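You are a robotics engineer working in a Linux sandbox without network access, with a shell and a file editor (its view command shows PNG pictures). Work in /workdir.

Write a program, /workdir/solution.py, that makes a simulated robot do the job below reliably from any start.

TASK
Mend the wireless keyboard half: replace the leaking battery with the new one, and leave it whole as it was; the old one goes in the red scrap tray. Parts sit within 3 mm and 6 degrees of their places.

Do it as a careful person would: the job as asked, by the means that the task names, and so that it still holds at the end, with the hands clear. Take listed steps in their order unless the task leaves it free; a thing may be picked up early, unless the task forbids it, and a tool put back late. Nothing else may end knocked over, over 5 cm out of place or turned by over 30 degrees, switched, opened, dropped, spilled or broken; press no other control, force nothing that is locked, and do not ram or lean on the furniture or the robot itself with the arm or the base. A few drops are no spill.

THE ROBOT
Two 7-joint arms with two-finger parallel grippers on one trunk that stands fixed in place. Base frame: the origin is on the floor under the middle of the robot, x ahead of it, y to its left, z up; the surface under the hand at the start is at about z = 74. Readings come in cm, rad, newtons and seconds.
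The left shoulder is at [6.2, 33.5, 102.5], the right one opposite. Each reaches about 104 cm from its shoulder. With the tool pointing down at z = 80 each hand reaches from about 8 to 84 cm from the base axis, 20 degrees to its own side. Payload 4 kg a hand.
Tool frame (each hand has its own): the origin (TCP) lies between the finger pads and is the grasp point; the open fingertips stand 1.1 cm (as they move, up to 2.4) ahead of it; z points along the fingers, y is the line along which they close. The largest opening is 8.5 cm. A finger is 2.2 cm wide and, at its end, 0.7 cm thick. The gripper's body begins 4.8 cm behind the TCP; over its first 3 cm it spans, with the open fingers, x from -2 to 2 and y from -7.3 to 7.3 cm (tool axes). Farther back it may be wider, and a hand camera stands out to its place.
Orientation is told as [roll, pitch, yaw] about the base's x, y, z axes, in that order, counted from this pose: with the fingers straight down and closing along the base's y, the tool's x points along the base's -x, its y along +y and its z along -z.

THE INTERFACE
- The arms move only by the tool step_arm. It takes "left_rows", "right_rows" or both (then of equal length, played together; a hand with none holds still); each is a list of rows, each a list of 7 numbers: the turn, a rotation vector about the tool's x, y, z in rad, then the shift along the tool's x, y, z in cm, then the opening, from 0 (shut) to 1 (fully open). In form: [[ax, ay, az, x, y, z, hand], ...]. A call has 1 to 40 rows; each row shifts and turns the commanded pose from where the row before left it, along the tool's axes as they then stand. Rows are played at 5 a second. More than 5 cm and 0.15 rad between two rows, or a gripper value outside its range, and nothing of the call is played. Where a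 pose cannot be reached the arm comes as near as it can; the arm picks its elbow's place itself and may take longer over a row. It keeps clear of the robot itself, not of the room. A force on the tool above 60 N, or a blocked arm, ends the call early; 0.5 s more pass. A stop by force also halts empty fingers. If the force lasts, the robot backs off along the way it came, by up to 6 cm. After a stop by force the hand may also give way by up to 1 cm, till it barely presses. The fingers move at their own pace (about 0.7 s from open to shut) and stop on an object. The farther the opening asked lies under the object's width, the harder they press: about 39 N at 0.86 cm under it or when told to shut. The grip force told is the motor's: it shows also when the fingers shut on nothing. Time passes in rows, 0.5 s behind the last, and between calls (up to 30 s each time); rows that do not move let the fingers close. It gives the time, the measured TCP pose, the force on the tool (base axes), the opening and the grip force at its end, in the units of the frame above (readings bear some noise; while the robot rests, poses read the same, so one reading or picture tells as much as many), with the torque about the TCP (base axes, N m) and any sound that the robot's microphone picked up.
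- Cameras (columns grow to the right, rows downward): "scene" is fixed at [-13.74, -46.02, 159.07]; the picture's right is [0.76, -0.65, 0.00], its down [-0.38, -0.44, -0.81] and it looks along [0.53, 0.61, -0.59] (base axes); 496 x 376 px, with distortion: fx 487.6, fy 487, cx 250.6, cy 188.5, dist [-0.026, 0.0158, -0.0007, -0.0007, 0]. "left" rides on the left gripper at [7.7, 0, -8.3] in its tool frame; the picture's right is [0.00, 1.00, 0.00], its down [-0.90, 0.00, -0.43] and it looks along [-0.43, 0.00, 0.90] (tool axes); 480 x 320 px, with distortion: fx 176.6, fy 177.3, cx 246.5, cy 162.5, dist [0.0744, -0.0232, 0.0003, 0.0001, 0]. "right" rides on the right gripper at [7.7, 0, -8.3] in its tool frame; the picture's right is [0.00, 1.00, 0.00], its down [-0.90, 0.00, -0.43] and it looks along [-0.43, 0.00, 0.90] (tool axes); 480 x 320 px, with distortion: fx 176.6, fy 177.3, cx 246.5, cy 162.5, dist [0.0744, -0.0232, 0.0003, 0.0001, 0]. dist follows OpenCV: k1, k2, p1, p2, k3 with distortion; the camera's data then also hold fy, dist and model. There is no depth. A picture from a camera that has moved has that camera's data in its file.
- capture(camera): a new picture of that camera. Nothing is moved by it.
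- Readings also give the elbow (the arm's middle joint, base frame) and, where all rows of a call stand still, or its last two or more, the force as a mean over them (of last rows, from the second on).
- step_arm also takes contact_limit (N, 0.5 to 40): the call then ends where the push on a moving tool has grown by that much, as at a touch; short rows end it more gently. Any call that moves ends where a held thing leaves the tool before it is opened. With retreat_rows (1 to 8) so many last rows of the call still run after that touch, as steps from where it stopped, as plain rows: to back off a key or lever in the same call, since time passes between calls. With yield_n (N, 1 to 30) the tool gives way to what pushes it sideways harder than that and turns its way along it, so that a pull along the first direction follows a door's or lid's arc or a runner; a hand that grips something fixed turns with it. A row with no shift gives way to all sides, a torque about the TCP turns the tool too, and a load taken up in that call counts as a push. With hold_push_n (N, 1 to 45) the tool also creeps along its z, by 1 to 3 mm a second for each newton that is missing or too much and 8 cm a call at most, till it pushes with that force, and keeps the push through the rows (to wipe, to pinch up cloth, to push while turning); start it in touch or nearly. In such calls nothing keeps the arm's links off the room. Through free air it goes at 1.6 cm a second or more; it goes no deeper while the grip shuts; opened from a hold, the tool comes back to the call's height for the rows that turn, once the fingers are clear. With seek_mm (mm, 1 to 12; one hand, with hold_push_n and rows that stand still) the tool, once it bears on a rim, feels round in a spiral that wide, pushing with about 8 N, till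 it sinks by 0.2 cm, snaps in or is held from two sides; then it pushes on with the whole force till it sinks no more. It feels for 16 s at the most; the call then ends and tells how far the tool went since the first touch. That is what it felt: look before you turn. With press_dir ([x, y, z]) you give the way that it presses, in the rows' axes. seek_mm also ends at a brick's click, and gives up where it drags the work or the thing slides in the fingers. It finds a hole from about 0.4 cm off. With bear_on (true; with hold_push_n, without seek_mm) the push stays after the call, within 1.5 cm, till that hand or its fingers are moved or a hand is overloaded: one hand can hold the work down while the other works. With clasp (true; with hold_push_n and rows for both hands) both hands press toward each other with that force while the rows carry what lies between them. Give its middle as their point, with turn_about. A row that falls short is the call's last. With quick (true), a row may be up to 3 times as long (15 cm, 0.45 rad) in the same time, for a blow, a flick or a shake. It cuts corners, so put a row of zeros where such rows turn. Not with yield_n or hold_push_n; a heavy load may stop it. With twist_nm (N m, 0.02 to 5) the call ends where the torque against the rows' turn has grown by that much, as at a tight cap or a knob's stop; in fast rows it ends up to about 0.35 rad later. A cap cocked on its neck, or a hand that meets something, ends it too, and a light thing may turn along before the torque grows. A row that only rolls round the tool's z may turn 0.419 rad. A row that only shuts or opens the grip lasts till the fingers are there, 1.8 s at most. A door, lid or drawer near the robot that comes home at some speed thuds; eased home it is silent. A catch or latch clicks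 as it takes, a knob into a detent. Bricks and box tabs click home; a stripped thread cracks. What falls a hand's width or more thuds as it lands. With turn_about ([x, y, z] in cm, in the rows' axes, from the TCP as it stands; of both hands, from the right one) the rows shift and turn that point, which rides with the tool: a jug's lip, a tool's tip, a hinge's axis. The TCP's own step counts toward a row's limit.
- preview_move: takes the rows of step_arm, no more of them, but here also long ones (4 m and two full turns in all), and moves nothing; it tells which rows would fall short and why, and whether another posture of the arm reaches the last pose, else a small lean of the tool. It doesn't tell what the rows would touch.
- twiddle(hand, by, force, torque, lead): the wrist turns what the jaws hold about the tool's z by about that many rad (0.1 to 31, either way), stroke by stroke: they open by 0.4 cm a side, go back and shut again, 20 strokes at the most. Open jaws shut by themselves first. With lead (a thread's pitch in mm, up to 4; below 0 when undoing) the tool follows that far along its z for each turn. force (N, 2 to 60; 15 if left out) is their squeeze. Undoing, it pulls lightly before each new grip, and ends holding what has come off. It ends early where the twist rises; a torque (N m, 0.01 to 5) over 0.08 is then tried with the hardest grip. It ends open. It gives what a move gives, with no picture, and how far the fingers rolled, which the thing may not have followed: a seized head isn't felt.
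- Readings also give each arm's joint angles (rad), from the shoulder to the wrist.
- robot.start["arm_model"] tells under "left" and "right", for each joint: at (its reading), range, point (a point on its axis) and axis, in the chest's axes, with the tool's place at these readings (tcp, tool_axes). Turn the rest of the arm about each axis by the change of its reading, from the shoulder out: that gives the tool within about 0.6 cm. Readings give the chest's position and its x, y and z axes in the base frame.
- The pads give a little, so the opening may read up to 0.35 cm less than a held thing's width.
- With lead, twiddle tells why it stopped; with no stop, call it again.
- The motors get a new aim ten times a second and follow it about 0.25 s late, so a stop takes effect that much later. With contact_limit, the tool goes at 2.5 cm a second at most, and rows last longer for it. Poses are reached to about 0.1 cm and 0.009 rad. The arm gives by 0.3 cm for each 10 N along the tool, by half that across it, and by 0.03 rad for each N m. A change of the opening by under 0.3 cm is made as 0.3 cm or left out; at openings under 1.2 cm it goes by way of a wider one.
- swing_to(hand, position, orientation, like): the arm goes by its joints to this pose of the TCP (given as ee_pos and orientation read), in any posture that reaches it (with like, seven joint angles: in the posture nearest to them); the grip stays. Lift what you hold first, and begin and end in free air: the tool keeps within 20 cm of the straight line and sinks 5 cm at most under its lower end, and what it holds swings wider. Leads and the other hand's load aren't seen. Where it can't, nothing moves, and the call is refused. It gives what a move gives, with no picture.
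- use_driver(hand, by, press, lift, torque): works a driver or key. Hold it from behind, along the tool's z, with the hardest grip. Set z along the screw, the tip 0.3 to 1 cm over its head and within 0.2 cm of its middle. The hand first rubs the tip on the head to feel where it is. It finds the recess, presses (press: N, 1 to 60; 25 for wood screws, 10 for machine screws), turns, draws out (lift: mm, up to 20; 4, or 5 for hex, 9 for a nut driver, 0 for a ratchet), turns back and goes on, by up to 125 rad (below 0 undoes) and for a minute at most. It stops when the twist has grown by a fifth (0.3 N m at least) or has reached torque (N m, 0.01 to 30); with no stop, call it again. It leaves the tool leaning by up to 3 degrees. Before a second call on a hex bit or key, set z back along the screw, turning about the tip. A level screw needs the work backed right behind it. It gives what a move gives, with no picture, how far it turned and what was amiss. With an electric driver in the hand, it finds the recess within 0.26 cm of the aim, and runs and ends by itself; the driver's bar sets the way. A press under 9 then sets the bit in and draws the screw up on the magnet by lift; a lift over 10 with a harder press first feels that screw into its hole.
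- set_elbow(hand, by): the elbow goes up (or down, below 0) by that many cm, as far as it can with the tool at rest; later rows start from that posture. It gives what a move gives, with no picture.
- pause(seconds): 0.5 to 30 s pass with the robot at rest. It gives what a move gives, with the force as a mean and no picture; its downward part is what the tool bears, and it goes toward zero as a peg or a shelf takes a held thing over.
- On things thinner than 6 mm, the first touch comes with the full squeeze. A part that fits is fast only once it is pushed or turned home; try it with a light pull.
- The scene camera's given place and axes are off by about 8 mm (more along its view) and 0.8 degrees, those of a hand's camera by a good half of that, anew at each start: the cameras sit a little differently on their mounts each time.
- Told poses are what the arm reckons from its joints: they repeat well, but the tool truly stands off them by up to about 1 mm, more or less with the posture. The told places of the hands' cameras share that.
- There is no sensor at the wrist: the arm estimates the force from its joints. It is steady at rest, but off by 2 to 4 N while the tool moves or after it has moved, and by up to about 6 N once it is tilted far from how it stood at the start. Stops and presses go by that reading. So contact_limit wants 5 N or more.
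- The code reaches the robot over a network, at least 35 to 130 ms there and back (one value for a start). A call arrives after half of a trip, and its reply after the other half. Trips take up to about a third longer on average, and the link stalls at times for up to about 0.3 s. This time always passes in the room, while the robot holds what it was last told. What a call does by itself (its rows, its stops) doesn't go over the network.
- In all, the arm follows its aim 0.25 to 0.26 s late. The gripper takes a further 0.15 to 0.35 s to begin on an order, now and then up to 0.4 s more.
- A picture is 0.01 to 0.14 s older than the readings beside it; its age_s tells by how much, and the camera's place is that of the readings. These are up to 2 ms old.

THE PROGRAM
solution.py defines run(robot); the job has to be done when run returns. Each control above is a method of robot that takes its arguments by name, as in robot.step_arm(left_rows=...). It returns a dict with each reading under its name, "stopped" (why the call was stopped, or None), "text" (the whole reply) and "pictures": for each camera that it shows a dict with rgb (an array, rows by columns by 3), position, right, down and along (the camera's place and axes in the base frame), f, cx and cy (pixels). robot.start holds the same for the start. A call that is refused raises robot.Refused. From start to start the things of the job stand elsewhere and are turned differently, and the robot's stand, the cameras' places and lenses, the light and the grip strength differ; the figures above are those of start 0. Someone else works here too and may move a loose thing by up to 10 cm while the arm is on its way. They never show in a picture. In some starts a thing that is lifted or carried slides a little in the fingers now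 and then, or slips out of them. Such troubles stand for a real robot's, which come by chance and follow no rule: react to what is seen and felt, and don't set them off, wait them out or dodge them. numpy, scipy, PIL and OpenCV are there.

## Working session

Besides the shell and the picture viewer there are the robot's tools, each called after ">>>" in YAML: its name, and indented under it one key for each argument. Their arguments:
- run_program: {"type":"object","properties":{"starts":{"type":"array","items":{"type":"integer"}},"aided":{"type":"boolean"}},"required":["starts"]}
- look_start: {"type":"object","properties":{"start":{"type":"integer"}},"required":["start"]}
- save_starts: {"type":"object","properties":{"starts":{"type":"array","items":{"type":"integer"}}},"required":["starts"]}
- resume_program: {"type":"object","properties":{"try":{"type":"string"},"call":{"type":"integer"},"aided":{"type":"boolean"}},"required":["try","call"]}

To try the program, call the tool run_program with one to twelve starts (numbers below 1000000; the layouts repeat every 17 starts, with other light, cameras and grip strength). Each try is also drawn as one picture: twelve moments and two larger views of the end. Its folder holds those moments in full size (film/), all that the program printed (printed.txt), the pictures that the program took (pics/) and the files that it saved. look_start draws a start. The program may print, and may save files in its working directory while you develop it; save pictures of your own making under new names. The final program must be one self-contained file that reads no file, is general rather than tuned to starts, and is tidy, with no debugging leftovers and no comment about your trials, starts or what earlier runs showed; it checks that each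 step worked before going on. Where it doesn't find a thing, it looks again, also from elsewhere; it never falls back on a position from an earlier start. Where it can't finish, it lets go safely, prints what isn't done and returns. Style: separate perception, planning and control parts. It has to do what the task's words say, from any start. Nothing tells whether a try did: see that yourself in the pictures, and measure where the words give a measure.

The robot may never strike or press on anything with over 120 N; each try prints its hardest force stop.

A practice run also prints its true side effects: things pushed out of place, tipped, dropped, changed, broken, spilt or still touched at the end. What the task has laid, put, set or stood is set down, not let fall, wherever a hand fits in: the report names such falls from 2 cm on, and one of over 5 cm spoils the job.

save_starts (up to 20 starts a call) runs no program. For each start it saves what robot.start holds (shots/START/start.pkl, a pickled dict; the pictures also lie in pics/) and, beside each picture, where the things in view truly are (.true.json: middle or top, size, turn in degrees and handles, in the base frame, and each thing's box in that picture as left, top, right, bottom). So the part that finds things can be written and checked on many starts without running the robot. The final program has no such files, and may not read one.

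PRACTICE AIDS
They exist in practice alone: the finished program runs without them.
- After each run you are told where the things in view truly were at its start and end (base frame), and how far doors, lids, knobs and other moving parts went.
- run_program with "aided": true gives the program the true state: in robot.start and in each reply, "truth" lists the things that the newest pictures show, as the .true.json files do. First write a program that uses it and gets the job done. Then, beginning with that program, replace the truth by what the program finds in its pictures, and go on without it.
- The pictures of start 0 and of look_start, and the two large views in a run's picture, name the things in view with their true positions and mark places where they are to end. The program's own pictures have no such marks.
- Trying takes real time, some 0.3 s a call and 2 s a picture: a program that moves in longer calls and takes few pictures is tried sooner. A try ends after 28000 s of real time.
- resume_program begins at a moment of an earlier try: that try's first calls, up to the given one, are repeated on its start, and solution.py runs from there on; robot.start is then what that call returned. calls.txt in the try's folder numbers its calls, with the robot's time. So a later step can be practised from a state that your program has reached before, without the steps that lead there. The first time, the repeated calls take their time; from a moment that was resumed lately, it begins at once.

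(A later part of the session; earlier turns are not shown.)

```bash
cd /workdir; sed -n 1,330p dev/src/30_perception.py
```

```text
# =============================================================================
# Perception
# =============================================================================

TOLD_LEVEL = 74.0        # the table's height as the robot's description gives it
LEAFLET_SLOPE = 0.72     # the leaflets lean back by this much for each cm of height
CELL_WIDTH = 52.0        # from the wall to the yellow line
LEAST_SUPPORT = 0.17     # share of its edges that a thing has to show where it is not expected
LEAST_DIP = 0.3          # a line of sight that falls less than this is too flat to search along
TUMBLE_REACH = 11.0      # how far round a point a tumbled part is sought
LEAST_EVIDENCE = 0.3     # colour score that a tumbled part has to reach for each pixel
FOREIGN_HEIGHT = 3.5     # of the things beyond the yellow line
RANGE_ERROR = 0.15       # of a part's distance from the hand camera

# Colour, lowest and highest hue, least saturation.
HUES = ((RED, 335, 370, 0.28), (ORANGE, 10, 38, 0.25), (YELLOW, 38, 75, 0.25), (GREEN, 95, 158, 0.1),
        (MAT, 158, 205, 0.15), (BLUE, 208, 245, 0.28), (PURPLE, 248, 310, 0.2))

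# For each kind of edge, its filter across the edge, in half pixels from the inside out.
SHARP = (0, 0, 0, 0, 0.4, 0.6, 0, -0.6, -0.4, 0, 0, 0, 0)
EDGE_FILTERS = np.array([SHARP, (0, 0, 0, -0.5, 0, 0.25, 0.5, 0.25, 0, -0.5, 0, 0, 0), SHARP, SHARP])

# How far a pose may be off: shifts along and turns about the thing's own axes.
LYING = np.array([1, 1, 1e-3, 1e-4, 1e-4, 0.3])
STANDING = np.array([1, 1, 0.7, 0.012, 0.012, 0.2])
KEELED = np.array([1, 1, 0.3, 1e-4, 0.02, 0.1])
HELD = np.array([1, 1, 0.5, 0.03, 0.03, 0.05])


def white_balance(rgb):
    """Gains that make the palest fifth of a picture grey."""
    pixels = cv2.blur(rgb, (5, 5)).reshape(-1, 3).astype(float)
    pixels = pixels[pixels.max(axis=1) < 245]
    paleness = pixels.min(axis=1)
    white = np.median(pixels[paleness >= np.percentile(paleness, 80)], axis=0)
    return (white.mean() / white).astype(np.float32)


class Picture:
    """One picture with its camera's geometry and a colour class for each pixel."""

    def __init__(self, data, gains, mount=np.eye(4), hand=None):
        self.told = pose(data["position"])
        self.told[:3, :3] = Rotation.from_matrix(np.transpose([data["right"], data["down"], data["along"]])).as_matrix()
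        self.mount = mount   # the camera's true pose in the axes of its told one
        self.hand = [] if hand is None else [hand]
        self.lens = np.array([[data["f"], 0, data["cx"]], [0, data.get("fy", data["f"]), data["cy"]], [0, 0, 1]])
        self.distortion = np.array(data.get("dist", np.zeros(5)), float)
        rgb = cv2.GaussianBlur(np.float32(data["rgb"]), (0, 0), 0.6) * gains
        self.rgb = rgb / np.float32(np.percentile(rgb.max(axis=2), 70))
        hue, saturation, value = cv2.split(cv2.cvtColor(self.rgb, cv2.COLOR_RGB2HSV))
        self.colours = np.where(value < 0.55, DARK, LIGHT)
        for colour, low, high, least in HUES:
            self.colours[((hue - low) % 360 < high - low) & (saturation > least) & (saturation * value > 0.08)] = colour
        self.extent = np.array(value.shape[::-1])

    @property
    def camera(self):
        return self.told @ self.mount

    @property
    def eye(self):
        return self.camera[:3, 3]

    def project(self, points):
        local = apply(inv(self.camera), points)
        x, y = np.moveaxis(local[..., :2] / np.maximum(local[..., 2:], 1e-2), -1, 0)
        k1, k2, p1, p2, k3 = self.distortion
        r2 = np.minimum(x * x + y * y, 3.5)
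        radial = 1 + r2 * (k1 + r2 * (k2 + r2 * k3)) + np.clip(2 * p1 * y + 2 * p2 * x, -0.1, 0.1)
        return np.stack([x * radial + p2 * r2, y * radial + p1 * r2], axis=-1) @ self.lens[:2, :2] + self.lens[:2, 2]

    def rays(self, pixels):
        flat = cv2.undistortPoints(np.array(pixels, float).reshape(-1, 1, 2), self.lens, self.distortion)[:, 0]
        rays = np.c_[flat, np.ones(len(flat))] @ self.camera[:3, :3].T
        return rays / norm(rays, axis=1, keepdims=True)

    def shows(self, pixels, border=0):
        return ((pixels >= border) & (pixels <= self.extent - 1 - border)).all(axis=-1)

    def colours_at(self, pixels):
        """The colour class of each pixel, 0 outside the picture."""
        column, row = np.moveaxis(np.clip(np.rint(pixels), 0, self.extent - 1).astype(int), -1, 0)
        return self.colours[row, column] * self.shows(pixels)


class Bench:
    """The mat with the wall at its left end and the leaflets leaning at its back.

    Its frame lies in the front corner at the wall: x runs to the back, y into the wall.
    """
    PITCH = 0.4

    def __init__(self, pictures, level):
        self.level = level
        self.grid = np.stack(np.meshgrid(np.arange(5, 125, self.PITCH), np.arange(-95, 95, self.PITCH), [level],
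                                         indexing="ij"), axis=-1)[:, :, 0]
        self.seen = np.zeros(self.grid.shape[:2], int)
        for picture in pictures:
            self.add(picture)
        mat = self.grid[self.seen & MAT > 0]
        if len(mat) * self.PITCH ** 2 < 400:
            raise Setback("the mat is not in view")
        turn = yawed(max(np.radians(np.arange(-75, 75, 0.5)), key=lambda angle: self._straightness(mat, angle)))
        local = apply(inv(turn), mat)
        self.frame = turn @ pose((np.percentile(local[:, 0], 0.2), np.percentile(local[:, 1], 99.8), level))
        local = apply(inv(self.frame), mat)
        lanes = [local[abs(local[:, 1] + share * CELL_WIDTH) < 0.5, 0] for share in np.linspace(0.25, 0.8, 29)]
        self.depth = np.percentile([lane.max(initial=0) for lane in lanes], 65)
        if self.depth < KEYBOARD.size[0]:
            raise Setback("too little of the mat is in view")

    @staticmethod
    def _straightness(mat, angle):
        """How much of the mat lines the front and the left edge if the bench is turned so."""
        x, y, _ = apply(yawed(-angle), mat).T
        front, left = np.percentile(x, 0.1), np.percentile(y, 99.9)
        return (front > 12) * (np.sum(x < front + 1.5) + np.sum(y > left - 1.5))

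    def add(self, picture):
        """Note where this picture shows the mat or the yellow line on it."""
        colours = picture.colours_at(picture.project(self.grid)) & (MAT | YELLOW)
        self.seen |= colours * cv2.morphologyEx(np.uint8(colours > 0), cv2.MORPH_OPEN, np.ones((3, 3)))

    @property
    def bare(self):
        return cv2.morphologyEx(np.uint8(self.seen > 0), cv2.MORPH_CLOSE, np.ones((3, 3))) > 0

    def cells(self, points):
        """Indices into the grid of the cells under these points."""
        cell = np.rint((points[..., :2] - self.grid[0, 0, :2]) / self.PITCH).astype(int)
        return tuple(np.moveaxis(np.clip(cell, 0, np.array(self.seen.shape) - 1), -1, 0))

    def beyond_line(self, points):
        return apply(inv(self.frame), points)[..., 1] < -CELL_WIDTH - 3

    def foreign(self, points):
        """Whether points lie over something beyond the yellow line."""
        return self.beyond_line(points) & ~self.bare[self.cells(points)]

    def plain(self, points):
        """Whether points lie on this job's part of the mat, where it has been seen bare."""
        return ~self.beyond_line(points) & self.bare[self.cells(points)] & (self.room(points) > 2)

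    def holds(self, points):
        """Whether points lie over the mat and in front of wall and leaflets, give or take a camera's error."""
        x, y, _ = np.moveaxis(apply(inv(self.frame), points), -1, 0)
        return np.all((x > -4) & (y > -CELL_WIDTH - 25) & (self.room(points) > -2))

    def room(self, points):
        """Distance of points from the wall and the leaflets."""
        x, y, z = np.moveaxis(apply(inv(self.frame), points), -1, 0)
        return np.minimum(-y, (self.depth + LEAFLET_SLOPE * z - x) / np.hypot(1, LEAFLET_SLOPE))

    def over(self, along, height):
        """A point over the middle line of the mat; along is 0 at the wall, 1 at the yellow line."""
        return apply(self.frame, (self.depth / 2, -along * CELL_WIDTH, height))


def evolve(score, vary, places, scales):
    """Evolve poses toward the best score; vary changes poses by six random numbers each."""
    random = np.random.default_rng(0)
    for scale in scales:
        best = places[np.argsort(-score(places), kind="stable")[:8]]
        parents = np.repeat(best, 10, axis=0)
        places = np.concatenate([best, vary(parents, scale * random.normal(size=(len(parents), 6)))])
    return places[np.argmax(score(places))]


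class Window:
    """A grid of pixels round a point, against which poses of a shape are scored by colour.

    Colours that the solids account for hardly count; given the bench, nor do those beside the bare mat.
    """

    def __init__(self, picture, shape, centre, radius, solids, bench=None):
        self.shape, self.eye = shape, picture.eye
        rim = [(radius * np.cos(angle), radius * np.sin(angle), z)
               for angle in np.arange(12) * np.pi / 6 for z in (0, shape.size[2])]
        rim = np.clip(picture.project(centre + rim), -0.3 * picture.extent, 1.3 * picture.extent)
        axes = np.linspace(rim.min(axis=0), rim.max(axis=0), 44).T
        pixels = np.rint(np.stack(np.meshgrid(*axes), axis=-1).reshape(-1, 2))
        self.rays = picture.rays(pixels)
        sight, background = first_hit(self.eye, self.rays, solids + picture.hand)
        if bench:
            ground = self.eye + self.rays * (self.eye[2] - bench.level) / np.maximum(-self.rays[:, 2:], 0.05)
            background = np.where(background, background, np.where(bench.plain(ground), YELLOW, ANY_COLOUR))
        self.sight = sight * picture.shows(pixels)
        colours = picture.colours_at(pixels)
        self.right = np.array([colours & patch.colours > 0 for patch in shape.patches])
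        self.wrong = np.array([colours & (patch.colours | patch.tolerated) == 0 for patch in shape.patches])
        weights = np.outer([patch.weight for patch in shape.patches], np.where(colours & background, 0.05, 1))
        self.gain = np.where(self.right, weights, np.where(self.wrong, -1, -0.2))

    def _paint(self, places):
        """The patch that each pixel's ray would meet (-1 for none), and whether nothing hides it."""
        distance, x, y, from_above = cast(self.shape.boxes, places, self.eye, self.rays)
        met = np.isfinite(distance) - 1
        from_above &= np.isfinite(distance)
        for number, patch in enumerate(self.shape.patches[1:], 1):
            x0, x1, y0, y1 = patch.area
            met[(x0 <= x) & (x <= x1) & (y0 <= y) & (y <= y1) & from_above] = number
        return met, distance < self.sight + 0.15

    def scores(self, places):
        met, visible = self._paint(places)
        return (self.gain[met, np.arange(len(self.rays))] * visible).sum(axis=1)

    def evidence(self, points):
        """How much the colour seen at each point speaks for the shape."""
        ray = np.argmax((points - self.eye) @ self.rays.T, axis=1)
        return np.maximum(self.gain.max(axis=0)[ray], 0) * (norm(points - self.eye, axis=1) < self.sight[ray])

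    def area(self, place):
        met, visible = self._paint(place[None])
        return np.sum(visible & (met >= 0))

    def verdict(self, place, strict=False):
        """Whether the colours bear a pose out, or None if it is hidden.

        Glare may wash colours out, so unless the test is strict, one cue is enough.
        """
        (met,), (visible,) = self._paint(place[None])
        covered = met == np.arange(len(self.right))[:, None]
        full, shown, right, wrong = ((covered & mask).sum(axis=1)
                                     for mask in (True, visible, visible & self.right, visible & self.wrong))
        least = np.array([patch.least_share for patch in self.shape.patches])
        if shown.sum() < max(30, (0.6 if strict else 0.4) * full.sum()):
            return None
        plain, borne_out = shown > 15, right >= least * shown
        agrees = borne_out[plain].all() if strict else True
        return bool(agrees and (plain & borne_out)[list(self.shape.cues)].any() and wrong.sum() < 0.22 * shown.sum())

    def climb(self, places, freedom, scales):
        """Evolve poses toward the best score. Height varies along the line of sight."""
        def vary(parents, change):
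            change = change * np.where(freedom > 0.025, freedom, 0)
            children = parents @ pose(change[:, :3] * (1, 1, 0), change[:, 3:] * (2, 2, 1))
            sight = self.eye - children[:, :3, 3]
            children[:, :3, 3] += sight / sight[:, 2:] * change[:, 2:3]
            return children[abs(children[:, 2, 3] - places[0, 2, 3]) < 2.3 * freedom[2] + 0.1]

        return evolve(self.scores, vary, places, scales)


def match_edges(picture, edges, place, radius):
    """Seek each edge sample along its normal: the pixels found, the normals and their trust."""
    points, outward = apply(place, edges[:, :3]), edges[:, 3:6] @ place[:3, :3].T
    pixels = picture.project(points)
    along = picture.project(points + 0.05 * np.cross(place[:3, 2], outward)) - pixels
    along /= norm(along, axis=1, keepdims=True) + 1e-12
    normal = np.c_[-along[:, 1], along[:, 0]]
    steps = np.arange(-radius - 3.5, radius + 3.6, 0.5)
    profile = 0
    for aside in (-0.8, 0, 0.8):
        probes = np.float32((pixels + aside * along)[:, None] + steps[:, None] * normal[:, None])
        colours = cv2.remap(picture.rgb, probes, None, cv2.INTER_CUBIC, borderMode=cv2.BORDER_REPLICATE)
        profile = profile + (colours * edges[:, None, 6:9]).sum(axis=2) / 3
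    windows = np.lib.stride_tricks.sliding_window_view(profile, EDGE_FILTERS.shape[1], axis=1)
    response = np.einsum("nsk,nk->ns", windows, EDGE_FILTERS[edges[:, 9].astype(int)])
    before, at, after, steps = response[:, :-2], response[:, 1:-1], response[:, 2:], steps[7:-7]
    merit = at * (at >= before) * (at >= after) * np.exp(-(steps / radius) ** 2)
    best = np.arange(len(edges)), merit.argmax(axis=1)
    bend = np.minimum(before[best] - 2 * at[best] + after[best], -1e-9)
    shift = steps[best[1]] + np.clip(0.25 * (before[best] - after[best]) / bend, -0.25, 0.25)
    return pixels + shift[:, None] * normal, normal, (merit[best] > 0.015) * np.minimum(at[best] / 0.12, 1)


def visible_edges(picture, shape, place, solids):
    """The edge samples of a thing that a picture shows plainly."""
    points = apply(place, shape.edges[:, :3] + (0, 0, 0.06))
    outward = shape.edges[:, 3:6] @ place[:3, :3].T
    sight = points - picture.eye
    usable = shape.edges[:, 9] != np.where((sight * outward).sum(axis=1) > 0, NEAR, FAR)
    usable &= picture.shows(picture.project(points), border=5)
    solids = solids + picture.hand + [Solid(place, shape.boxes)]
    for side in (-0.15 * (shape.edges[:, 9:] != NEAR), 0.15):
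        rays = sight + side * outward
        length = norm(rays, axis=1)
        usable &= first_hit(picture.eye, rays / length[:, None], solids)[0] > length - 0.15
    return shape.edges[usable]


def fit_edges(picture, shape, place, expected, freedom, solids):
    """Refine a pose to a fraction of a pixel; freedom tells how far it may be from the expected one.

    Returns the pose and how many edge samples bear it out.
    """
    edges = visible_edges(picture, shape, place, solids)
    if len(edges) < 8:
        return place, 0
    nudges = pose(1e-3 * np.eye(6)[:, :3], 1e-3 * np.eye(6)[:, 3:])
    for radius in (6, 4, 2, 1.5) if shape is KEYBOARD else (3, 2, 1.5):
        found, normal, trust = match_edges(picture, edges, place, radius)

        def misses(candidate):
            apart = ((picture.project(apply(candidate, edges[:, :3])) - found) * normal).sum(axis=1)
            return np.r_[apart, 0.4 * offset(expected, candidate) / freedom]

        for _ in range(4):
            miss = misses(place)
            slope = np.array([misses(place @ nudge) - miss for nudge in nudges]).T / 1e-3
            weight = np.r_[trust / (1 + (miss[:-6] / (0.25 * radius)) ** 2), np.ones(6)]
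            change = -np.linalg.solve(slope.T @ (slope * weight[:, None]), slope.T @ (miss * weight))
            place = place @ pose(change[:3], change[3:])
    return place, weight[:-6].sum()


def follow(picture, shape, expected, freedom, solids, strict=False):
    """Fit a thing near where it is expected: its pose, and the support for that (0 if hidden or refuted)."""
    window = Window(picture, shape, expected[:3, 3], norm(shape.size[:2]) / 2 + 0.8, solids)
    if window.verdict(expected) is None:
        return expected, 0
    rough = window.climb(expected[None], freedom, (0.5, 0.35, 0.25, 0.15, 0.1, 0.06))
    starts = [rough, expected] + [rough @ pose((0, slot * SLOT_PITCH, 0)) for slot in (-1, 1) if shape is GUARD]
    fits = [fit_edges(picture, shape, start, expected, freedom, solids) for start in starts]
    fits = [(place, support) for place, support in fits if window.verdict(place, strict)]
    return max(fits, key=lambda fit: fit[1] * max(window.scores(fit[0][None])[0], 1), default=(expected, 0))


def keeled_over(picture, board, solids):
    """The board's pose if it has tipped off its pins onto a long edge, else None."""
    fits = [follow(picture, BOARD, raised(board, 0.3) @ BOARD.turned((0, roll, 0)), KEELED, solids)
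            for roll in (-0.45, 0.45)]
    place, support = max(fits, key=lambda fit: fit[1])
    return place if support > 1.15 * fit_edges(picture, BOARD, board, board, LYING, solids)[1] + 5 else None


def follow_held(picture, part, expected, gripped, closing_axis, solids):
    """The pose of a part in the fingers, or None; gripped is its pose if it has not stirred in them.
```

```bash
cd /workdir; sed -n 331,600p dev/src/30_perception.py
```

```text
    A picture tells a small part's direction far better than its distance, so the distance is
    weighed against what a grip allows: the pads centre the part, and it may sag between them.
    """
    place, support = follow(picture, part, expected, HELD, solids)
    if not support:
        return None
    sight = part.size[2] * UP - apply(inv(place), picture.eye)
    sight /= norm(sight)
    stiffness = (RANGE_ERROR / np.array([0.05, 0.05, 0.4])) ** 2 * (np.arange(3) != closing_axis)
    return place @ pose(sight * (stiffness * offset(place, gripped)[:3] @ sight) / (stiffness @ sight ** 2 + 1))


def cue_points(picture, shape, colours, bench):
    """Points on the bench under the largest blobs of these colours that could belong to the thing."""
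    found, depth = [], picture.eye[2] - bench.level
    mask = cv2.morphologyEx(np.uint8(picture.colours & colours > 0), cv2.MORPH_OPEN, np.ones((2, 2)))
    _, _, stats, centres = cv2.connectedComponentsWithStats(mask)
    for blob in np.flatnonzero(stats[1:, cv2.CC_STAT_AREA] >= 10) + 1:
        ray = picture.rays(centres[blob])[0]
        if -ray[2] < LEAST_DIP:
            continue
        distance = (depth - 0.8 * shape.size[2]) / -ray[2]
        point = picture.eye + np.r_[distance * ray[:2], -depth]
        area = stats[blob, cv2.CC_STAT_AREA] * (distance / picture.lens[0, 0]) ** 2 * (ray @ picture.camera[:3, 2]) ** 3
        if bench.holds(point) and 0.005 < area / (shape.size[0] * shape.size[1]) < 2.5:
            found.append((area, point))
    return [point for _, point in sorted(found, key=lambda entry: -entry[0])[:5]]


def search(picture, shape, bench, freedom, solids):
    """Seek a thing anywhere on the bench: its pose, or None."""
    random = np.random.default_rng(0)
    half = np.array(shape.size) / 2
    best, best_support = None, LEAST_SUPPORT * np.sum(shape.edges[:, 9] != NEAR)
    for patch in (shape.patches[number] for number in shape.cues):
        low, high = np.clip(block(*patch.area, 0, 0), -half, half)
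        for point in cue_points(picture, shape, patch.colours, bench):
            window = Window(picture, shape, point, 1.7 * norm(half[:2]), solids)
            guesses = (pose(point, random.uniform(-np.pi, np.pi, (400, 1)) * UP)
                       @ pose(-low - random.uniform(0.15, 0.85, (400, 3)) * (high - low)))
            rough = window.climb(guesses, LYING, (1, 1, 0.7, 0.7, 0.5))
            for quarter in range(4 // shape.symmetry):
                turned = window.climb((rough @ yawed(quarter * np.pi / 2))[None], freedom, (0.7, 0.5, 0.3, 0.2))
                if window.verdict(turned):
                    place, support = follow(picture, shape, turned, freedom, solids, strict=True)
                    if support > best_support and bench.holds(apply(place, block_points(shape.boxes[0], np.inf))):
                        best, best_support = place, support
    return best


def likely_spots(pictures, part, middle, world):
    """The few points of the bench round a middle over which all pictures best agree on a part's colours."""
    points = middle + block_points(block(*[-TUMBLE_REACH, TUMBLE_REACH] * 2, 0.6, 4.2), 0.6)
    windows = [Window(picture, part, middle, TUMBLE_REACH + 2, world.solids(part), world.bench) for picture in pictures]
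    votes = sum(np.sqrt(window.evidence(points)) for window in windows) ** 4
    spots = middle + block_points(block(*[-TUMBLE_REACH, TUMBLE_REACH] * 2, 0, 0), 1)
    apart = cdist(spots[:, :2], points[:, :2]) / norm(part.size)
    for _ in range(3):
        best = np.argmax(np.maximum(0.6 - apart, 0) @ votes)
        votes[apart[best] < 0.7] = 0
        yield spots[best]


def fit_tumbled(pictures, part, spot, world):
    """The pose of a part near a spot that fits the colours in all pictures best, and its score for each pixel."""
    solids = world.solids(part)
    windows = [Window(picture, part, spot + UP, norm(part.size) / 2 + 2, solids, world.bench) for picture in pictures]
    body = np.vstack([block_frame(box, 1.5) for box in part.boxes])
    hull = np.vstack([body, part.corners(np.eye(4))])

    def places(x, face):
        """Poses from the position of the part's middle, its lean and its yaw."""
        return (pose(spot + x[:, :3], x[:, 3:] * (1, 1, 0)) @ pose(turn=x[:, 3:] * UP) @ face
                @ pose(-part.size[2] / 2 * UP))

    def score(poses):
        """Colour scores, less for poses that are high, afloat or sunk into other things."""
        gap = world.gap(np.array([apply(place, hull) for place in poses]), part)
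        flaw = np.maximum(gap.min(axis=1) - 0.1, 0) + np.maximum(-gap[:, :len(body)].min(axis=1) - 0.05, 0)
        return sum(window.scores(poses) for window in windows) / (1 + flaw + 0.1 * abs(gap.mean(axis=1)))

    fits = []
    bounds = [(-2.2, 2.2), (-2.2, 2.2), (0.3, 5), (-1.8, 1.8), (-1.8, 1.8), (-1.9, 1.9)]
    for face in pose(turn=np.pi * np.eye(4, 3)):
        best = differential_evolution(lambda x, face: -score(places(x.T, face)), bounds, (face,), "randtobest1bin",
                                      maxiter=70, popsize=10, tol=0.002, recombination=0.9, seed=0, polish=False,
                                      updating="deferred", vectorized=True)
        fits.append(places(best.x[None], face)[0])
    scores = score(np.array(fits))
    place = fits[np.argmax(scores)]
    return place, scores.max() / max(sum(window.area(place) for window in windows), 200)


def right_side_up(pictures, guard, world):
    """The guard's colours are the same from above and below. Its slots tell its top, or else how it last lay."""
    def merit(place):
        slots = max(fit_edges(picture, GUARD, place, place, HELD, world.solids(GUARD))[1] for picture in pictures)
        slots /= len(GUARD.edges)
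        return 4 * (slots > 0.4) + slots + place[:3, 2] @ (world.places[GUARD][:3, 2] - 1.5 * UP)

    return max((guard, guard @ GUARD.turned((0, np.pi, 0))), key=merit)


def search_tumbled(pictures, part, middle, world):
    """Seek a part that may lie anyhow round a point in pictures from several sides: its pose, or None."""
    for spot in likely_spots(pictures, part, middle, world):
        for _ in range(2):
            place, evidence = fit_tumbled(pictures, part, spot, world)
            spot = np.r_[part.corners(place).mean(axis=0)[:2], spot[2]]
        if evidence > LEAST_EVIDENCE:
            return right_side_up(pictures, place, world) if part is GUARD else place
    return None


def calibrate(pictures, sightings):
    """Find the camera's true mount from pictures of the keyboard and its apparent pose in each.

    Returns the mount and the keyboard's pose, which also gives the height of the table.
    """
    if len(pictures) < 4:
        raise Setback("the keyboard was seen too seldom")
    samples = []
    for picture, sighting in zip(pictures, sightings):
        guard = Solid(sighting @ pose((SEAT_X, 0, GUARD.seat)), GUARD.boxes)
        edges = visible_edges(picture, KEYBOARD, sighting, [guard])
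        samples.append((edges[:, :3], *match_edges(picture, edges, sighting, 1.5)))

    def unpack(x):
        """The mount, the keyboard, and the error of the arm's told position in each picture."""
        return pose(x[:3], x[3:6]), sightings[0] @ pose(x[6:9], x[9:12]), x[12:].reshape(-1, 3)

    def pixel_misses(x):
        mount, keyboard, errors = unpack(x)
        apart = []
        for picture, error, (points, found, normal, trust) in zip(pictures, errors, samples):
            apparent = picture.camera @ inv(pose(error) @ picture.told @ mount) @ keyboard
            apart.append(trust * ((picture.project(apply(apparent, points)) - found) * normal).sum(axis=1))
        return np.concatenate(apart)

    def misses(x, weights):
        keyboard = unpack(x)[1]
        return np.r_[weights * pixel_misses(x), x[:3] / 0.5, x[3:6] / 0.008, x[12:] / 0.04,
                     keyboard[:2, 2] / 0.003, (keyboard[2, 3] - TOLD_LEVEL) / 0.15]

    solution = np.zeros(12 + 3 * len(pictures))
    for tolerance in (np.inf, 1, 0.5, 0.4):
        solution = least_squares(misses, solution, args=(1 / np.hypot(1, pixel_misses(solution) / tolerance),)).x
    if abs(pixel_misses(solution)).mean() > 0.6 or abs(solution[12:]).max() > 0.2:
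        raise Setback("the views of the keyboard do not agree")
    return unpack(solution)[:2]


class World:
    """What is known of the bench and of where the things are."""

    def __init__(self, bench):
        self.bench = bench
        self.places = {}
        self.hosts = {part: KEYBOARD for part in (GUARD, BOARD, OLD_BATTERY)}   # what a part is lodged in
        self.tumbled = set()     # parts that may lie askew or on other things

    def solids(self, *without):
        return [Solid(place, shape.boxes, shape.patches[0].colours | DARK * (shape is not TRAY))
                for shape, place in self.places.items() if shape not in without]

    def gap(self, points, part):
        """Distance of points from the table and from all things but this part."""
        gaps = [block_distance(box, apply(inv(place), points))
                for place, boxes, _ in self.solids(part) for box in boxes]
        return np.min(gaps + [points[..., 2] - self.bench.level - FOREIGN_HEIGHT * self.bench.foreign(points)], axis=0)

    def top(self, part):
        """The height of the tallest thing but this part."""
        tops = [shape.corners(place)[:, 2].max() for shape, place in self.places.items() if shape is not part]
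        return max(tops + [self.bench.level + KEYBOARD.size[2]])

    def seat(self, part):
        return self.places[KEYBOARD] @ pose((SEAT_X, 0, part.seat))

    def lodgers(self, host):
        return [part for part in self.hosts if self.hosts[part] is host]

    def record(self, shape, place):
        """Note a pose (of a symmetric thing's equal ones, that nearest to its last); lodged parts go along."""
        last = self.places.get(shape, place)
        twins = [place @ yawed(2 * np.pi * turn / shape.symmetry) for turn in range(shape.symmetry)]
        place = self.places[shape] = min(twins, key=lambda twin: norm(offset(last, twin)[3:]))
        for part in self.lodgers(shape):
            self.places[part] = self.seat(part) if shape is KEYBOARD else place @ inv(last) @ self.places[part]

    def levelled(self, place):
        return pose((*place[:2, 3], self.bench.level), lean_and_yaw(place)[1] * UP)

    def lies_in(self, part, host):
        """Whether a part lies on its seat in the keyboard, in the tray, or (with no host) on the mat."""
        place = self.places[part]
        if host is KEYBOARD:
            return near(self.seat(part), place, 0.5 if part.clicks else 0.2, 0.07)
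        if host is TRAY:
            corners = part.corners(inv(self.places[TRAY]) @ place)
            return abs(corners[:, :2]).max() < TRAY_HALF_WIDTH + 0.3 and np.sort(corners[:, 2])[3] < TRAY_FLOOR + 0.8
        return place[2, 3] < self.bench.level + 0.25 and tilt(place) < 0.2

    def window(self, picture, shape, bench=None):
        return Window(picture, shape, self.places[shape][:3, 3], norm(shape.size[:2]) / 2, self.solids(shape), bench)

    def locate(self, picture, shape):
        """Find a thing in a picture, where it was or anywhere else, and note its pose.

        Of a tumbled part one picture tells only whether it is still there.
        """
        place = self.places.get(shape)
        if shape in self.tumbled:
            window = self.window(picture, shape, self.bench)
            return window.scores(place[None])[0] > LEAST_EVIDENCE * window.area(place) - 30
        freedom = STANDING if shape is KEYBOARD else LYING
        if place is not None:
            expected = self.levelled(place) if shape is KEYBOARD else place
            fitted, support = follow(picture, shape, expected, freedom, self.solids(shape))
            place = fitted if support and near(expected, fitted, 0.7, 0.3) else None
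        if place is None:
            place = search(picture, shape, self.bench, freedom, self.solids(shape, *self.lodgers(shape)))
        if place is None:
            return False
        self.record(shape, place)
        if shape is BOARD and self.lies_in(BOARD, None):
            keeled = keeled_over(picture, place, self.solids(BOARD))
            if keeled is not None:
                self.record(BOARD, keeled)
                self.tumbled.add(BOARD)
        return shape not in self.tumbled

    def locate_tumbled(self, pictures, part, middle):
        """Find a part in whatever pose round a point, and note whether it has tumbled."""
        place = search_tumbled(pictures, part, middle, self)
        if place is not None:
            self.record(part, place)
            if self.lies_in(part, None):
                self.record(part, self.levelled(place))
                self.tumbled.discard(part)
        return place is not None

    def gone(self, picture, shape):
        """Whether a picture shows bare mat where a thing lay."""
        points = apply(self.places[shape], 0.8 * block_points(shape.boxes[0], 0.5))
        return np.mean(picture.colours_at(picture.project(points)) == MAT) > 0.3

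    def review(self, picture, *without):
        """Seek again whatever this picture shows to be gone from its place."""
        self.bench.add(picture)
        for shape in [shape for shape in self.places if shape not in (*without, *self.hosts)]:
            if self.window(picture, shape).verdict(self.places[shape]) is False:
                self.locate(picture, shape)
```

```bash
cd /workdir; cat dev/src/40_planning.py
```

```text
# =============================================================================
# Planning
# =============================================================================

ELBOW_SWIVEL = 0.55      # the elbow leans this far to the right, away from the wall
WALL_MARGIN = 1.0
THING_MARGIN = 0.1
PARKING_MARGIN = 1.1     # of bare mat round the corners of a part that is set aside
FINGER_GAP = 0.65        # between each pad and a part before the fingers shut
NARROW_GAP = 0.3         # the same where there is little room
SKEWS = (0.15, 0.3, 0.45, 0.6)
LEANS = np.radians([0, 12, -12, 24, -24, 35, -35, 45, -45, 55, -55])


class Chain:
    """The kinematics of one arm."""

    def __init__(self, start, hand):
        model = start["arm_model"][hand]
        chest = pose(start["chest position"])
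        chest[:3, :3] = np.transpose(start["chest axes"])
        tool = pose(model["tcp"])
        tool[:3, :3] = np.transpose(model["tool_axes"])
        self.tool = chest @ tool
        self.at, self.limits = np.array(model["at"]), np.array(model["range"])
        self.limits[5, 0] = 0.15     # a wrist that straightens flings the forearm round
        self.points, self.axes = apply(chest, model["point"]), model["axis"] @ chest[:3, :3].T
        self.shoulder = self.points[1]
        self.wrist = apply(inv(self.tool), self.points[5])
        self.length = norm(self.points[3] - self.points[1]) + norm(self.points[5] - self.points[3])

    def forward(self, joints):
        """The tool's pose, and a point on and the axis of each joint."""
        turns = pose(turn=self.axes * (joints - self.at)[:, None])
        turns[:, :3, 3] = self.points - np.einsum("nij,nj->ni", turns[:, :3, :3], self.points)
        links = np.array(list(itertools.accumulate(turns, np.matmul)))
        return (links[-1] @ self.tool, np.einsum("nij,nj->ni", links[:, :3, :3], self.points) + links[:, :3, 3],
                np.einsum("nij,nj->ni", links[:, :3, :3], self.axes))

    def stretch(self, tool):
        """From the shoulder to the wrist."""
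        return apply(tool, self.wrist) - self.shoulder

    def posture(self, tool, seed):
        """Joint angles for a tool pose with the elbow leaning away from the wall, or None."""
        stretch = self.stretch(tool)
        if norm(stretch) > self.length:
            return None
        right = np.cross(stretch, UP)
        normal = Rotation.from_rotvec(ELBOW_SWIVEL * stretch / norm(stretch)).apply(right / norm(right))
        joints = np.array(seed, float)
        for _ in range(60):
            reached, points, axes = self.forward(joints)
            miss = np.r_[(tool - reached)[:3, 3] / 30, reached[:3, :3] @ offset(reached, tool)[3:],
                         (points[1] - points[3]) @ normal / 30]
            if joints[1] < -0.05:
                joints[:3] = joints[0] + np.pi, -joints[1], joints[2] + np.pi
                continue
            if norm(miss) < 2e-3:
                if wrapped(joints[5]) < 0:
                    joints[4:] = joints[4] + np.pi, -joints[5], joints[6] + np.pi
                return wrapped(joints)
            slope = np.c_[np.cross(axes, reached[:3, 3] - points) / 30, axes,
                          np.cross(axes, points[3] - points) @ normal / 30 * (np.arange(7) < 3)].T
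            change = np.linalg.solve(slope.T @ slope + 1e-4 * np.eye(7), slope.T @ miss)
            joints += change * min(1, 0.4 / abs(change).max())
            joints[3] = max(joints[3], 0.2)
        return None

    def bearing(self, point):
        return np.arctan2(point[1] - self.shoulder[1], point[0] - self.shoulder[0])

    def facing(self, joints, goal):
        """This posture, turned about the first joint till the hand lies in the direction of a pose."""
        turn = self.bearing(goal[:3, 3]) - self.bearing(self.forward(joints)[0][:3, 3])
        return np.r_[joints[0] + turn * self.axes[0, 2], joints[1:]]

    def elbow_astray(self, joints):
        """Whether the elbow leans toward the wall."""
        elbow, wrist = self.forward(joints)[1][[3, 5]] - self.shoulder
        return elbow @ np.cross(wrist, UP) < 0

    def leeway(self, joints):
        """The least angle by which any joint stays inside its range."""
        return min((joints - self.limits[:, 0]).min(), (self.limits[:, 1] - joints).min())


class Grasp(NamedTuple):
    hold: np.ndarray         # the tool's pose in the part's axes
    span: float
    stance: np.ndarray       # the part's pose when this grasp has set it down at the origin
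    lean: float              # of the tool in that stance
    gap: float = FINGER_GAP
    skewed: bool = False     # a grasp that comes askew is good only for sliding the part on the mat

    @property
    def closing_axis(self):
        return np.argmax(abs(self.hold[:3, 1]))

    @property
    def across(self):
        """Whether the fingers are at the long sides, the only way that fits the keyboard."""
        return self.closing_axis == 0

    @property
    def opening(self):
        return min(self.span + 2 * self.gap, FULL_OPENING) if self.span else 0.0


def grasp_at(span, height, quarter, lean, shift=0.0, stance=np.eye(4)):
    """Fingertips that come down to a height over the table, leaning about the line they close along."""
    tips = pose((shift, 0, height + PAD_HALF_WIDTH * abs(np.sin(lean))), (0, lean, 0))
    hold = inv(stance) @ yawed(quarter * np.pi / 2) @ tips @ pose(fingertip(span) * UP) @ FINGERS_DOWN
    return Grasp(hold, span, stance, abs(lean))


def grasps(part):
    """Grasps at the middle of an upright part, the least leaning first."""
    return [grasp_at(part.size[1 - quarter % 2], part.grip, quarter, lean, np.clip(-2 * lean, -0.7, 0.7))
            for lean in LEANS for quarter in range(4)]


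@functools.cache
def skewed_grasps(part):
    """Grasps with the hand turned either way, for where it cannot come at a part squarely; the least turned first."""
    body, found = block_points(part.boxes[0], 0.2), []
    for drawn_back, skew, grasp, way in itertools.product((0, 1, 2), SKEWS, grasps(part), (-1, 1)):
        hold = yawed(way * skew) @ pose(drawn_back * grasp.hold[:3, 2] * (-1, -1, 0)) @ grasp.hold
        x, y, z = apply(inv(hold), body).T
        between = y[(abs(x) < PAD_HALF_WIDTH + 0.15) & (z < fingertip(grasp.span) + 0.15)]
        if grasp.span < np.ptp(between) < FULL_OPENING - 2 * NARROW_GAP:
            centred = hold @ pose((0, (between.min() + between.max()) / 2, 0))
            found.append(grasp._replace(hold=centred, span=np.ptp(between).round(1), skewed=True))
    return found


@functools.cache
def makeshift_grasps(part):
    """Grasps all over a part, for setting it down on any of its faces, each with its firmness from 0 to 1."""
    body, found = block_points(part.boxes[0], 0.2), []
    sides = part.on_edge * np.array([(0, 1, 0), (0, -1, 0), (1, 0, 0), (-1, 0, 0)])
    for turn in ((0, 0, 0), *sides, (0, np.pi, 0)):
        corners = part.corners(part.turned(turn))
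        stance, size = raised(part.turned(turn), -corners[:, 2].min()), np.ptp(corners, axis=0).round(2)
        for quarter, lean, share, height in itertools.product(range(4), LEANS, np.linspace(-0.6, 0.6, 13),
                                                              np.arange(0.35, size[2] - 0.5, max(0.6, size[2] / 7))):
            grasp = grasp_at(size[1 - quarter % 2], height, quarter, lean, share * size[quarter % 2], stance)
            x, _, z = apply(inv(grasp.hold), body).T
            depth = fingertip(grasp.span) - z
            padded = (abs(x) < PAD_HALF_WIDTH) & (depth > 0)
            if padded.any() and depth[abs(x) < 2].max() < 4.3 and lowest(stance @ grasp.hold, grasp.span) > 0.3:
                found.append((grasp, min(depth[padded].max(), np.ptp(x[padded]) / 2, 1)))
    return [(grasp, firmness) for grasp, firmness in found if firmness > 0.17 and grasp.closing_axis < 2]


def lowest(tool, width):
    return apply(tool, hand_points(width, np.inf))[:, 2].min()


def clear_of(tool, top):
    """The pose straight over this one at which the empty hand passes over things of that height."""
    return raised(tool, top + 2.9 - lowest(tool, 0.0))


def ranked_grasps(part, place, turn_up):
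    """Makeshift grasps for a part at this pose over the table, the best first.

    If the part is to be turned up, those rank highest that do most for that.
    """
    def cost(grasp, firmness):
        tool = place @ grasp.hold
        spare = FULL_OPENING - grasp.span
        return (tilt(tool @ FINGERS_DOWN) ** 2 + grasp.lean ** 2 + abs(tool[2, 1]) - 2 * firmness + 0.3 / spare
                + 0.1 * norm(apply(grasp.hold, fingertip(grasp.span) * UP)[:2])
                + 0.05 * part.corners(grasp.stance)[:, 2].max() + 3 * turn_up * tilt(grasp.stance))

    usable = [(grasp, firmness) for grasp, firmness in makeshift_grasps(part)
              if tilt(grasp.stance) < tilt(place) + np.pi / 4 and lowest(place @ grasp.hold, grasp.span) > 0.15]
    return [grasp for grasp, _ in sorted(usable, key=lambda entry: cost(*entry))]


def backed_off(part, tool, grasp, by):
    """The tool's pose with the fingers drawn up off a part that lies between them."""
    way = UP - tool[2, 1] * tool[:3, 1]
    way /= norm(way)
    part_top = (part.corners(tool @ inv(grasp.hold)) @ way).max()
    finger_ends = (apply(tool, hand_points(grasp.span, np.inf)) @ way).min()
    return pose((part_top - finger_ends + by) * way) @ tool


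def hand_room(bench, tool, width):
    """Distance of the hand and the wrist from the wall and the leaflets."""
    return bench.room(apply(tool, hand_points(width, np.inf))).min()


def drawn_out(bench, tool):
    """This pose, shifted a little from the wall and the leaflets toward the open mat."""
    way = (bench.over(0.35, 0) - tool[:3, 3]) * (1, 1, 0)
    return pose(3 * way / norm(way)) @ tool


def resting_pose(bench, chain, tool):
    """Where the idle hand waits: swung outward about its shoulder as far as there is room."""
    outward = np.sign(chain.shoulder[1])
    for angle in (0.9, 0.7, 0.5, 0.3):
        swung = pose(chain.shoulder, outward * angle * UP) @ pose(-chain.shoulder) @ tool
        if hand_room(bench, swung, FULL_OPENING) > 6:
            return swung
    return tool


class Planner:
    """Chooses views, grasps, places and routes for the working arm."""

    def __init__(self, world, arm):
        self.world, self.arm, self.chain = world, arm, arm.chain
        self.balked = []         # poses at which the hand failed to grip

    def finger_room(self, tool, widths, part):
        """Distance of the hand from the table and from all things but this part."""
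        points = apply(tool, np.vstack([hand_points(width, 0.6) for width in widths]))
        return self.world.gap(points[points[:, 2] < self.world.bench.level + 8], part).min(initial=np.inf)

    def reaches(self, tool, leeway=0.3):
        if norm(self.chain.stretch(tool)) > self.chain.length - 3 * leeway:
            return False
        joints = self.chain.posture(tool, self.arm.joints)
        return joints is not None and self.chain.leeway(joints) > leeway

    def allows(self, part, place, grasp, slack=0.0):
        """Whether the hand can hold a part so at this place, open there and rise from there."""
        tool = place @ grasp.hold
        over = clear_of(tool, max(self.world.top(part), part.corners(place)[:, 2].max()))
        return (hand_room(self.world.bench, tool, grasp.opening) > WALL_MARGIN - slack
                and self.finger_room(tool, (grasp.span + 0.3, grasp.opening), part) > THING_MARGIN - slack
                and all(self.reaches(each, 0.3 - slack / 3) for each in (tool, over)))

    def has_balked(self, tool):
        return any(near(tool, other @ yawed(turn), 0.6, 0.3) for other in self.balked for turn in (0, np.pi))

    def hover(self, tool, part=None, grasp=None):
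        """The pose straight over this one at which the hand, with the part that it holds, passes over everything."""
        if part is None:
            return clear_of(tool, self.world.top(None))
        low = min(lowest(tool, grasp.span), part.corners(tool @ inv(grasp.hold))[:, 2].min())
        return raised(tool, self.world.top(part) + 0.9 - low)

    def posture(self, tool):
        joints = self.chain.posture(tool, self.arm.joints)
        if joints is None:
            raise Barred("a pose is out of reach")
        return joints

    def roll_to(self, goal):
        return abs(self.posture(goal)[6] - self.arm.joints[6])

    def leg(self, start, goal):
        """Poses along a straight line, turned as the joints would turn them between its ends."""
        first, last = self.posture(start), self.posture(goal)
        count = int(max(norm((goal - start)[:3, 3]) / 3, abs(last - first).sum() / 0.14)) + 2
        poses = np.array([self.chain.forward(joints)[0] for joints in np.linspace(first, last, count)])
        poses[:, :3, 3] = np.linspace(start[:3, 3], goal[:3, 3], count)
        return [*poses[1:-1], goal]

    def passable(self, poses):
        """Whether the arm can follow these poses and keep off the wall and the leaflets."""
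        room = [hand_room(self.world.bench, tool, self.arm.width) for tool in [self.arm.aim] + poses]
        return (min(room) > min(room[0], room[-1], 2 * WALL_MARGIN) - 0.2
                and all(self.reaches(tool, leeway=0.1) for tool in poses))

    def route(self, goal):
        """Poses from the hand to a goal; it steps away from wall and leaflets where it needs room to turn."""
        bench, start = self.world.bench, self.arm.aim

        def in_the_open(tool):
            spot = np.minimum(apply(inv(bench.frame), tool[:3, 3]), (bench.depth - 6, -13, np.inf))
            return pose(apply(bench.frame, spot) - tool[:3, 3]) @ tool

        hubs = [self.view(bench.over(0.55, 0), 12, turn) for turn in (0, -1.5, 1.5)]
        hubs = [[]] + [[hub] for hub in hubs if hub is not None]
        for hub, aside in itertools.product(hubs, (False, True)):
            stops = [start] + aside * [in_the_open(start)] + hub + aside * [in_the_open(goal)] + [goal]
            if all(self.reaches(tool, leeway=0.1) for tool in stops[1:]):
                poses = [tool for ends in itertools.pairwise(stops) for tool in self.leg(*ends)]
                if self.passable(poses):
                    return poses
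        raise Barred("the hand has no way to where it is needed")

    def view(self, point, height, turn, least_lean=0.0, aside=0.0):
        """A pose from which the hand camera sees a point; turn is from the middle of the wrist's range."""
        for lean in least_lean + np.array([0, 0.2, -0.2, 0.4, -0.4, -0.6, 0.6, -0.8]):
            tool = (pose(point, self.chain.bearing(point) * UP) @ pose(turn=(0, -lean, 0))
                    @ yawed(np.pi + turn) @ pose((2.5, aside, height)) @ FINGERS_DOWN)
            if hand_room(self.world.bench, tool, FULL_OPENING) > 3 and self.reaches(tool):
                return tool
        return None

    def first_swings(self, along, bend):
        """Postures by which the arm comes out from the wall and to a first view over the bench.

        The shoulder bends no more than this on the way, so that the elbow passes over the robot's head.
        """
        bench, chain, joints = self.world.bench, self.chain, self.arm.joints.copy()
        view = self.view(bench.over(along, 0), 22, -1.5)
        if view is None:
            raise Barred("the bench is out of reach")
        joints[1] = max(joints[1], -bend)
        postures = [chain.facing(joints, view), chain.posture(view, self.arm.joints)]
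        if postures[0][1] < 0:
            # The shoulder is bent the other way; it changes over with the upper arm upright.
            upright = np.mean(postures, axis=0)
            upright[[1, 4, 5]] = 0, 0, np.pi - upright[3]
            postures.insert(1, chain.facing(upright, view))
        sweep = np.linspace(postures[:-1], postures[1:], 15).reshape(-1, 7)
        if min(hand_room(bench, chain.forward(joints)[0], FULL_OPENING) for joints in sweep) < 2:
            raise Barred("the arm has no room over the bench")
        return postures

    def calibration_views(self):
        middle = self.world.places[KEYBOARD][:3, 3]
        views = (self.view(middle, 12.5, turn, lean) for turn, lean in ((-1.6, 0), (-0.5, 0.4), (0.5, 0), (1.6, 0.2)))
        return [view for view in views if view is not None]

    def search_views(self, shape):
        """Poses from which to look for a thing, those near its last place first."""
        bench = self.world.bench
        last = self.world.places[shape][:3, 3] if shape in self.world.places else bench.over(0.5, 0)
        spots = sorted((bench.over(along, 0) for along in (0.3, 0.55, 0.8, 1.05)), key=lambda spot: norm(spot - last))
        views = (self.view(spot, height, turn) for height, turns in ((19, (-1.5, 0.3)), (12, (1.6, -0.8)))
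                 for spot in spots for turn in turns)
        return (view for view in views if view is not None)

    def rounds(self, part):
        """Points round which to look for a tumbled part, its last place first, each with views from all sides."""
        bench, last = self.world.bench, self.world.levelled(self.world.places[part])[:3, 3]
        spots = apply(bench.frame, [(x, y, 0) for x in (7, bench.depth - 8)
                                    for y in np.linspace(-10, -CELL_WIDTH - 4, 4)])
        for spot in sorted([last, *spots], key=lambda spot: norm(spot - last)):
            views = (self.view(spot, 10.5, turn, aside=aside) for turn in (-1.5, 1.5) for aside in (8, -8))
            yield spot, [view for view in views if view is not None]

    def berths(self, part, host, grasp):
        """The poses at which a part is rightly in the keyboard or in the tray."""
        if host is KEYBOARD:
            return [self.world.seat(part)] * int(grasp.across)
        if host is TRAY and abs(grasp.stance[2, 2]) > 0.9:
            return [self.world.places[TRAY] @ pose(TRAY_FLOOR * UP, quarter * np.pi / 2 * UP) @ grasp.stance
                    for quarter in range(4)]
        return []

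    def berth(self, part, host, grasp, slack=0.0):
        """The berth that this grasp can serve with the least turn, or None."""
        usable = [place for place in self.berths(part, host, grasp) if self.allows(part, place, grasp, slack)]
        return min(usable, key=lambda place: self.roll_to(place @ grasp.hold), default=None)

    def final_grasps(self, part, host):
        """The most upright grasps with which a part can be put into its host."""
        for _, alike in itertools.groupby(grasps(part), key=lambda grasp: grasp.lean):
            usable = [grasp for grasp in alike if self.berth(part, host, grasp) is not None]
            if usable:
                return usable
        raise Unfinished(f"the hand cannot get the {part.name} to the {host.name}")

    def grasp(self, part, host):
        """How to take a part up, and whether it can go into its host so or needs another grip first."""
        place, bench = self.world.places[part], self.world.bench

        def cost(grasp):
            pads = apply(place @ grasp.hold, [(x, side * (grasp.opening / 2 + y), fingertip(grasp.span))
                                              for side in (-1, 1) for x in (-1, 0, 1) for y in (0, 0.7, 1.4)])
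            unseen = np.mean(~bench.bare[bench.cells(pads)]) * (place[2, 3] < bench.level + 0.2)
            return (grasp.lean + 0.1 * (not grasp.across) + unseen + self.has_balked(place @ grasp.hold)
                    + 0.03 * self.roll_to(place @ grasp.hold))

        if part not in self.world.tumbled:
            finals = self.final_grasps(part, host) if host else []
            for candidates in (finals, grasps(part)):
                if part in self.world.hosts:
                    candidates = [grasp for grasp in candidates if grasp.across]
                usable = [grasp for grasp in candidates if self.allows(part, place, grasp)]
                if usable:
                    best = min(usable, key=cost)
                    return best, any(best is grasp for grasp in finals)
        makeshifts = ranked_grasps(part, raised(place, -bench.level), turn_up=host is not TRAY or tilt(place) < 2.2)
        if part not in self.world.tumbled and part not in self.world.hosts:
            makeshifts = skewed_grasps(part) + makeshifts
        for gap, slack in ((FINGER_GAP, 0.0), (NARROW_GAP, 0.0), (NARROW_GAP, 0.2), (NARROW_GAP, 0.4)):
            for grasp in (makeshift._replace(gap=gap) for makeshift in makeshifts):
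                if self.allows(part, place, grasp, slack) and not self.has_balked(place @ grasp.hold):
                    return grasp, host is TRAY
        raise Setback(f"there is no room to grip the {part.name}")

    def press(self, part):
        """How to set the shut fingers on a part that lies on its seat."""
        for lean in LEANS:
            usable = [grasp for grasp in (grasp_at(0.0, part.size[2], quarter, lean) for quarter in (1, 3))
                      if self.allows(part, self.world.seat(part), grasp)]
            if usable:
                return min(usable, key=lambda grasp: self.roll_to(self.world.seat(part) @ grasp.hold))
        raise Setback(f"there is no room to press on the {part.name}")

    def spare_room(self, part, places):
        """How much bare mat is left round a part and the fingers beside it at each of these places."""
        bench = self.world.bench
        free = bench.bare
        for shape, place in self.world.places.items():
            reach = np.array(shape.size[:2]) / 2 + (1.0 if shape in PARTS else 0.0)
            under = (abs(apply(inv(self.world.levelled(place)), bench.grid)[..., :2]) < reach).all(axis=-1)
            free &= ~under | (shape is part)
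        radius = cv2.distanceTransform(np.uint8(free), cv2.DIST_L2, 5) * bench.PITCH
        corners = part.corners(np.eye(4)) @ places[:, :3, :3].transpose(0, 2, 1) + places[:, None, :3, 3]
        needed = max(norm(part.size[:2]) / 2, part.size[0] / 2 + FINGER_GAP + 1.4)
        return np.minimum(radius[bench.cells(corners.mean(axis=1))] - needed,
                          radius[bench.cells(corners)].min(axis=1) - PARKING_MARGIN)

    def parking(self, part, grasp, host):
        """A free place on the mat from which the part can go on: to its host, or with part or hand more upright."""
        if tilt(grasp.stance) < 0.1:
            ways_on = [self.final_grasps(part, host), [later for later in grasps(part) if later.lean < grasp.lean]]
        else:
            ways_on = [ranked_grasps(part, grasp.stance, turn_up)[:8] for turn_up in (True, False)]
        for onward in ways_on:
            for place, later in self.parking_options(part, grasp, onward, host):
                if self.allows(part, place, grasp, 0.4) and self.allows(part, place, later, -0.15):
                    return place
        raise Setback(f"there is no free place for the {part.name}")

    def parking_options(self, part, grasp, onward, host):
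        """Free places, each with an onward grasp: all of the handiest and ever fewer of the others."""
        bench, now = self.world.bench, self.world.places[part]
        goal = self.world.seat(part) if host is KEYBOARD else self.world.places[host]
        local = np.array([(x, y, 0) for x in np.arange(5, bench.depth - 3.5) for y in np.arange(-CELL_WIDTH - 1, -7)])
        spots = apply(bench.frame, local)
        cost = (norm(spots - now[:3, 3], axis=1) + norm(spots - goal[:3, 3], axis=1)
                + 4 * np.maximum(8 - local[:, 0], 0) + 3 * np.maximum(5 - CELL_WIDTH - local[:, 1], 0))
        options = []
        for turn in np.radians(np.arange(-150, 181, 30)):
            turned = yawed(lean_and_yaw(now @ inv(grasp.stance))[1] + turn) @ grasp.stance
            spare = self.spare_room(part, pose(spots) @ turned)
            price = cost + 4 * abs(turn) + 8 * np.maximum(1.5 - spare, 0)
            for later in onward:
                stretches = [norm(spots + self.chain.stretch(turned @ each.hold), axis=1) for each in (grasp, later)]
                usable = (spare > 0) & (np.maximum(*stretches) < self.chain.length - 2)
                options += [(price[index], index, turned, later) for index in np.flatnonzero(usable)]
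        options.sort(key=lambda option: option[0])
        for rank in np.unique(np.geomspace(1, len(options) + 1, 5000).astype(int))[:-1]:
            _, index, turned, later = options[rank - 1]
            yield pose(spots[index]) @ turned, later
```

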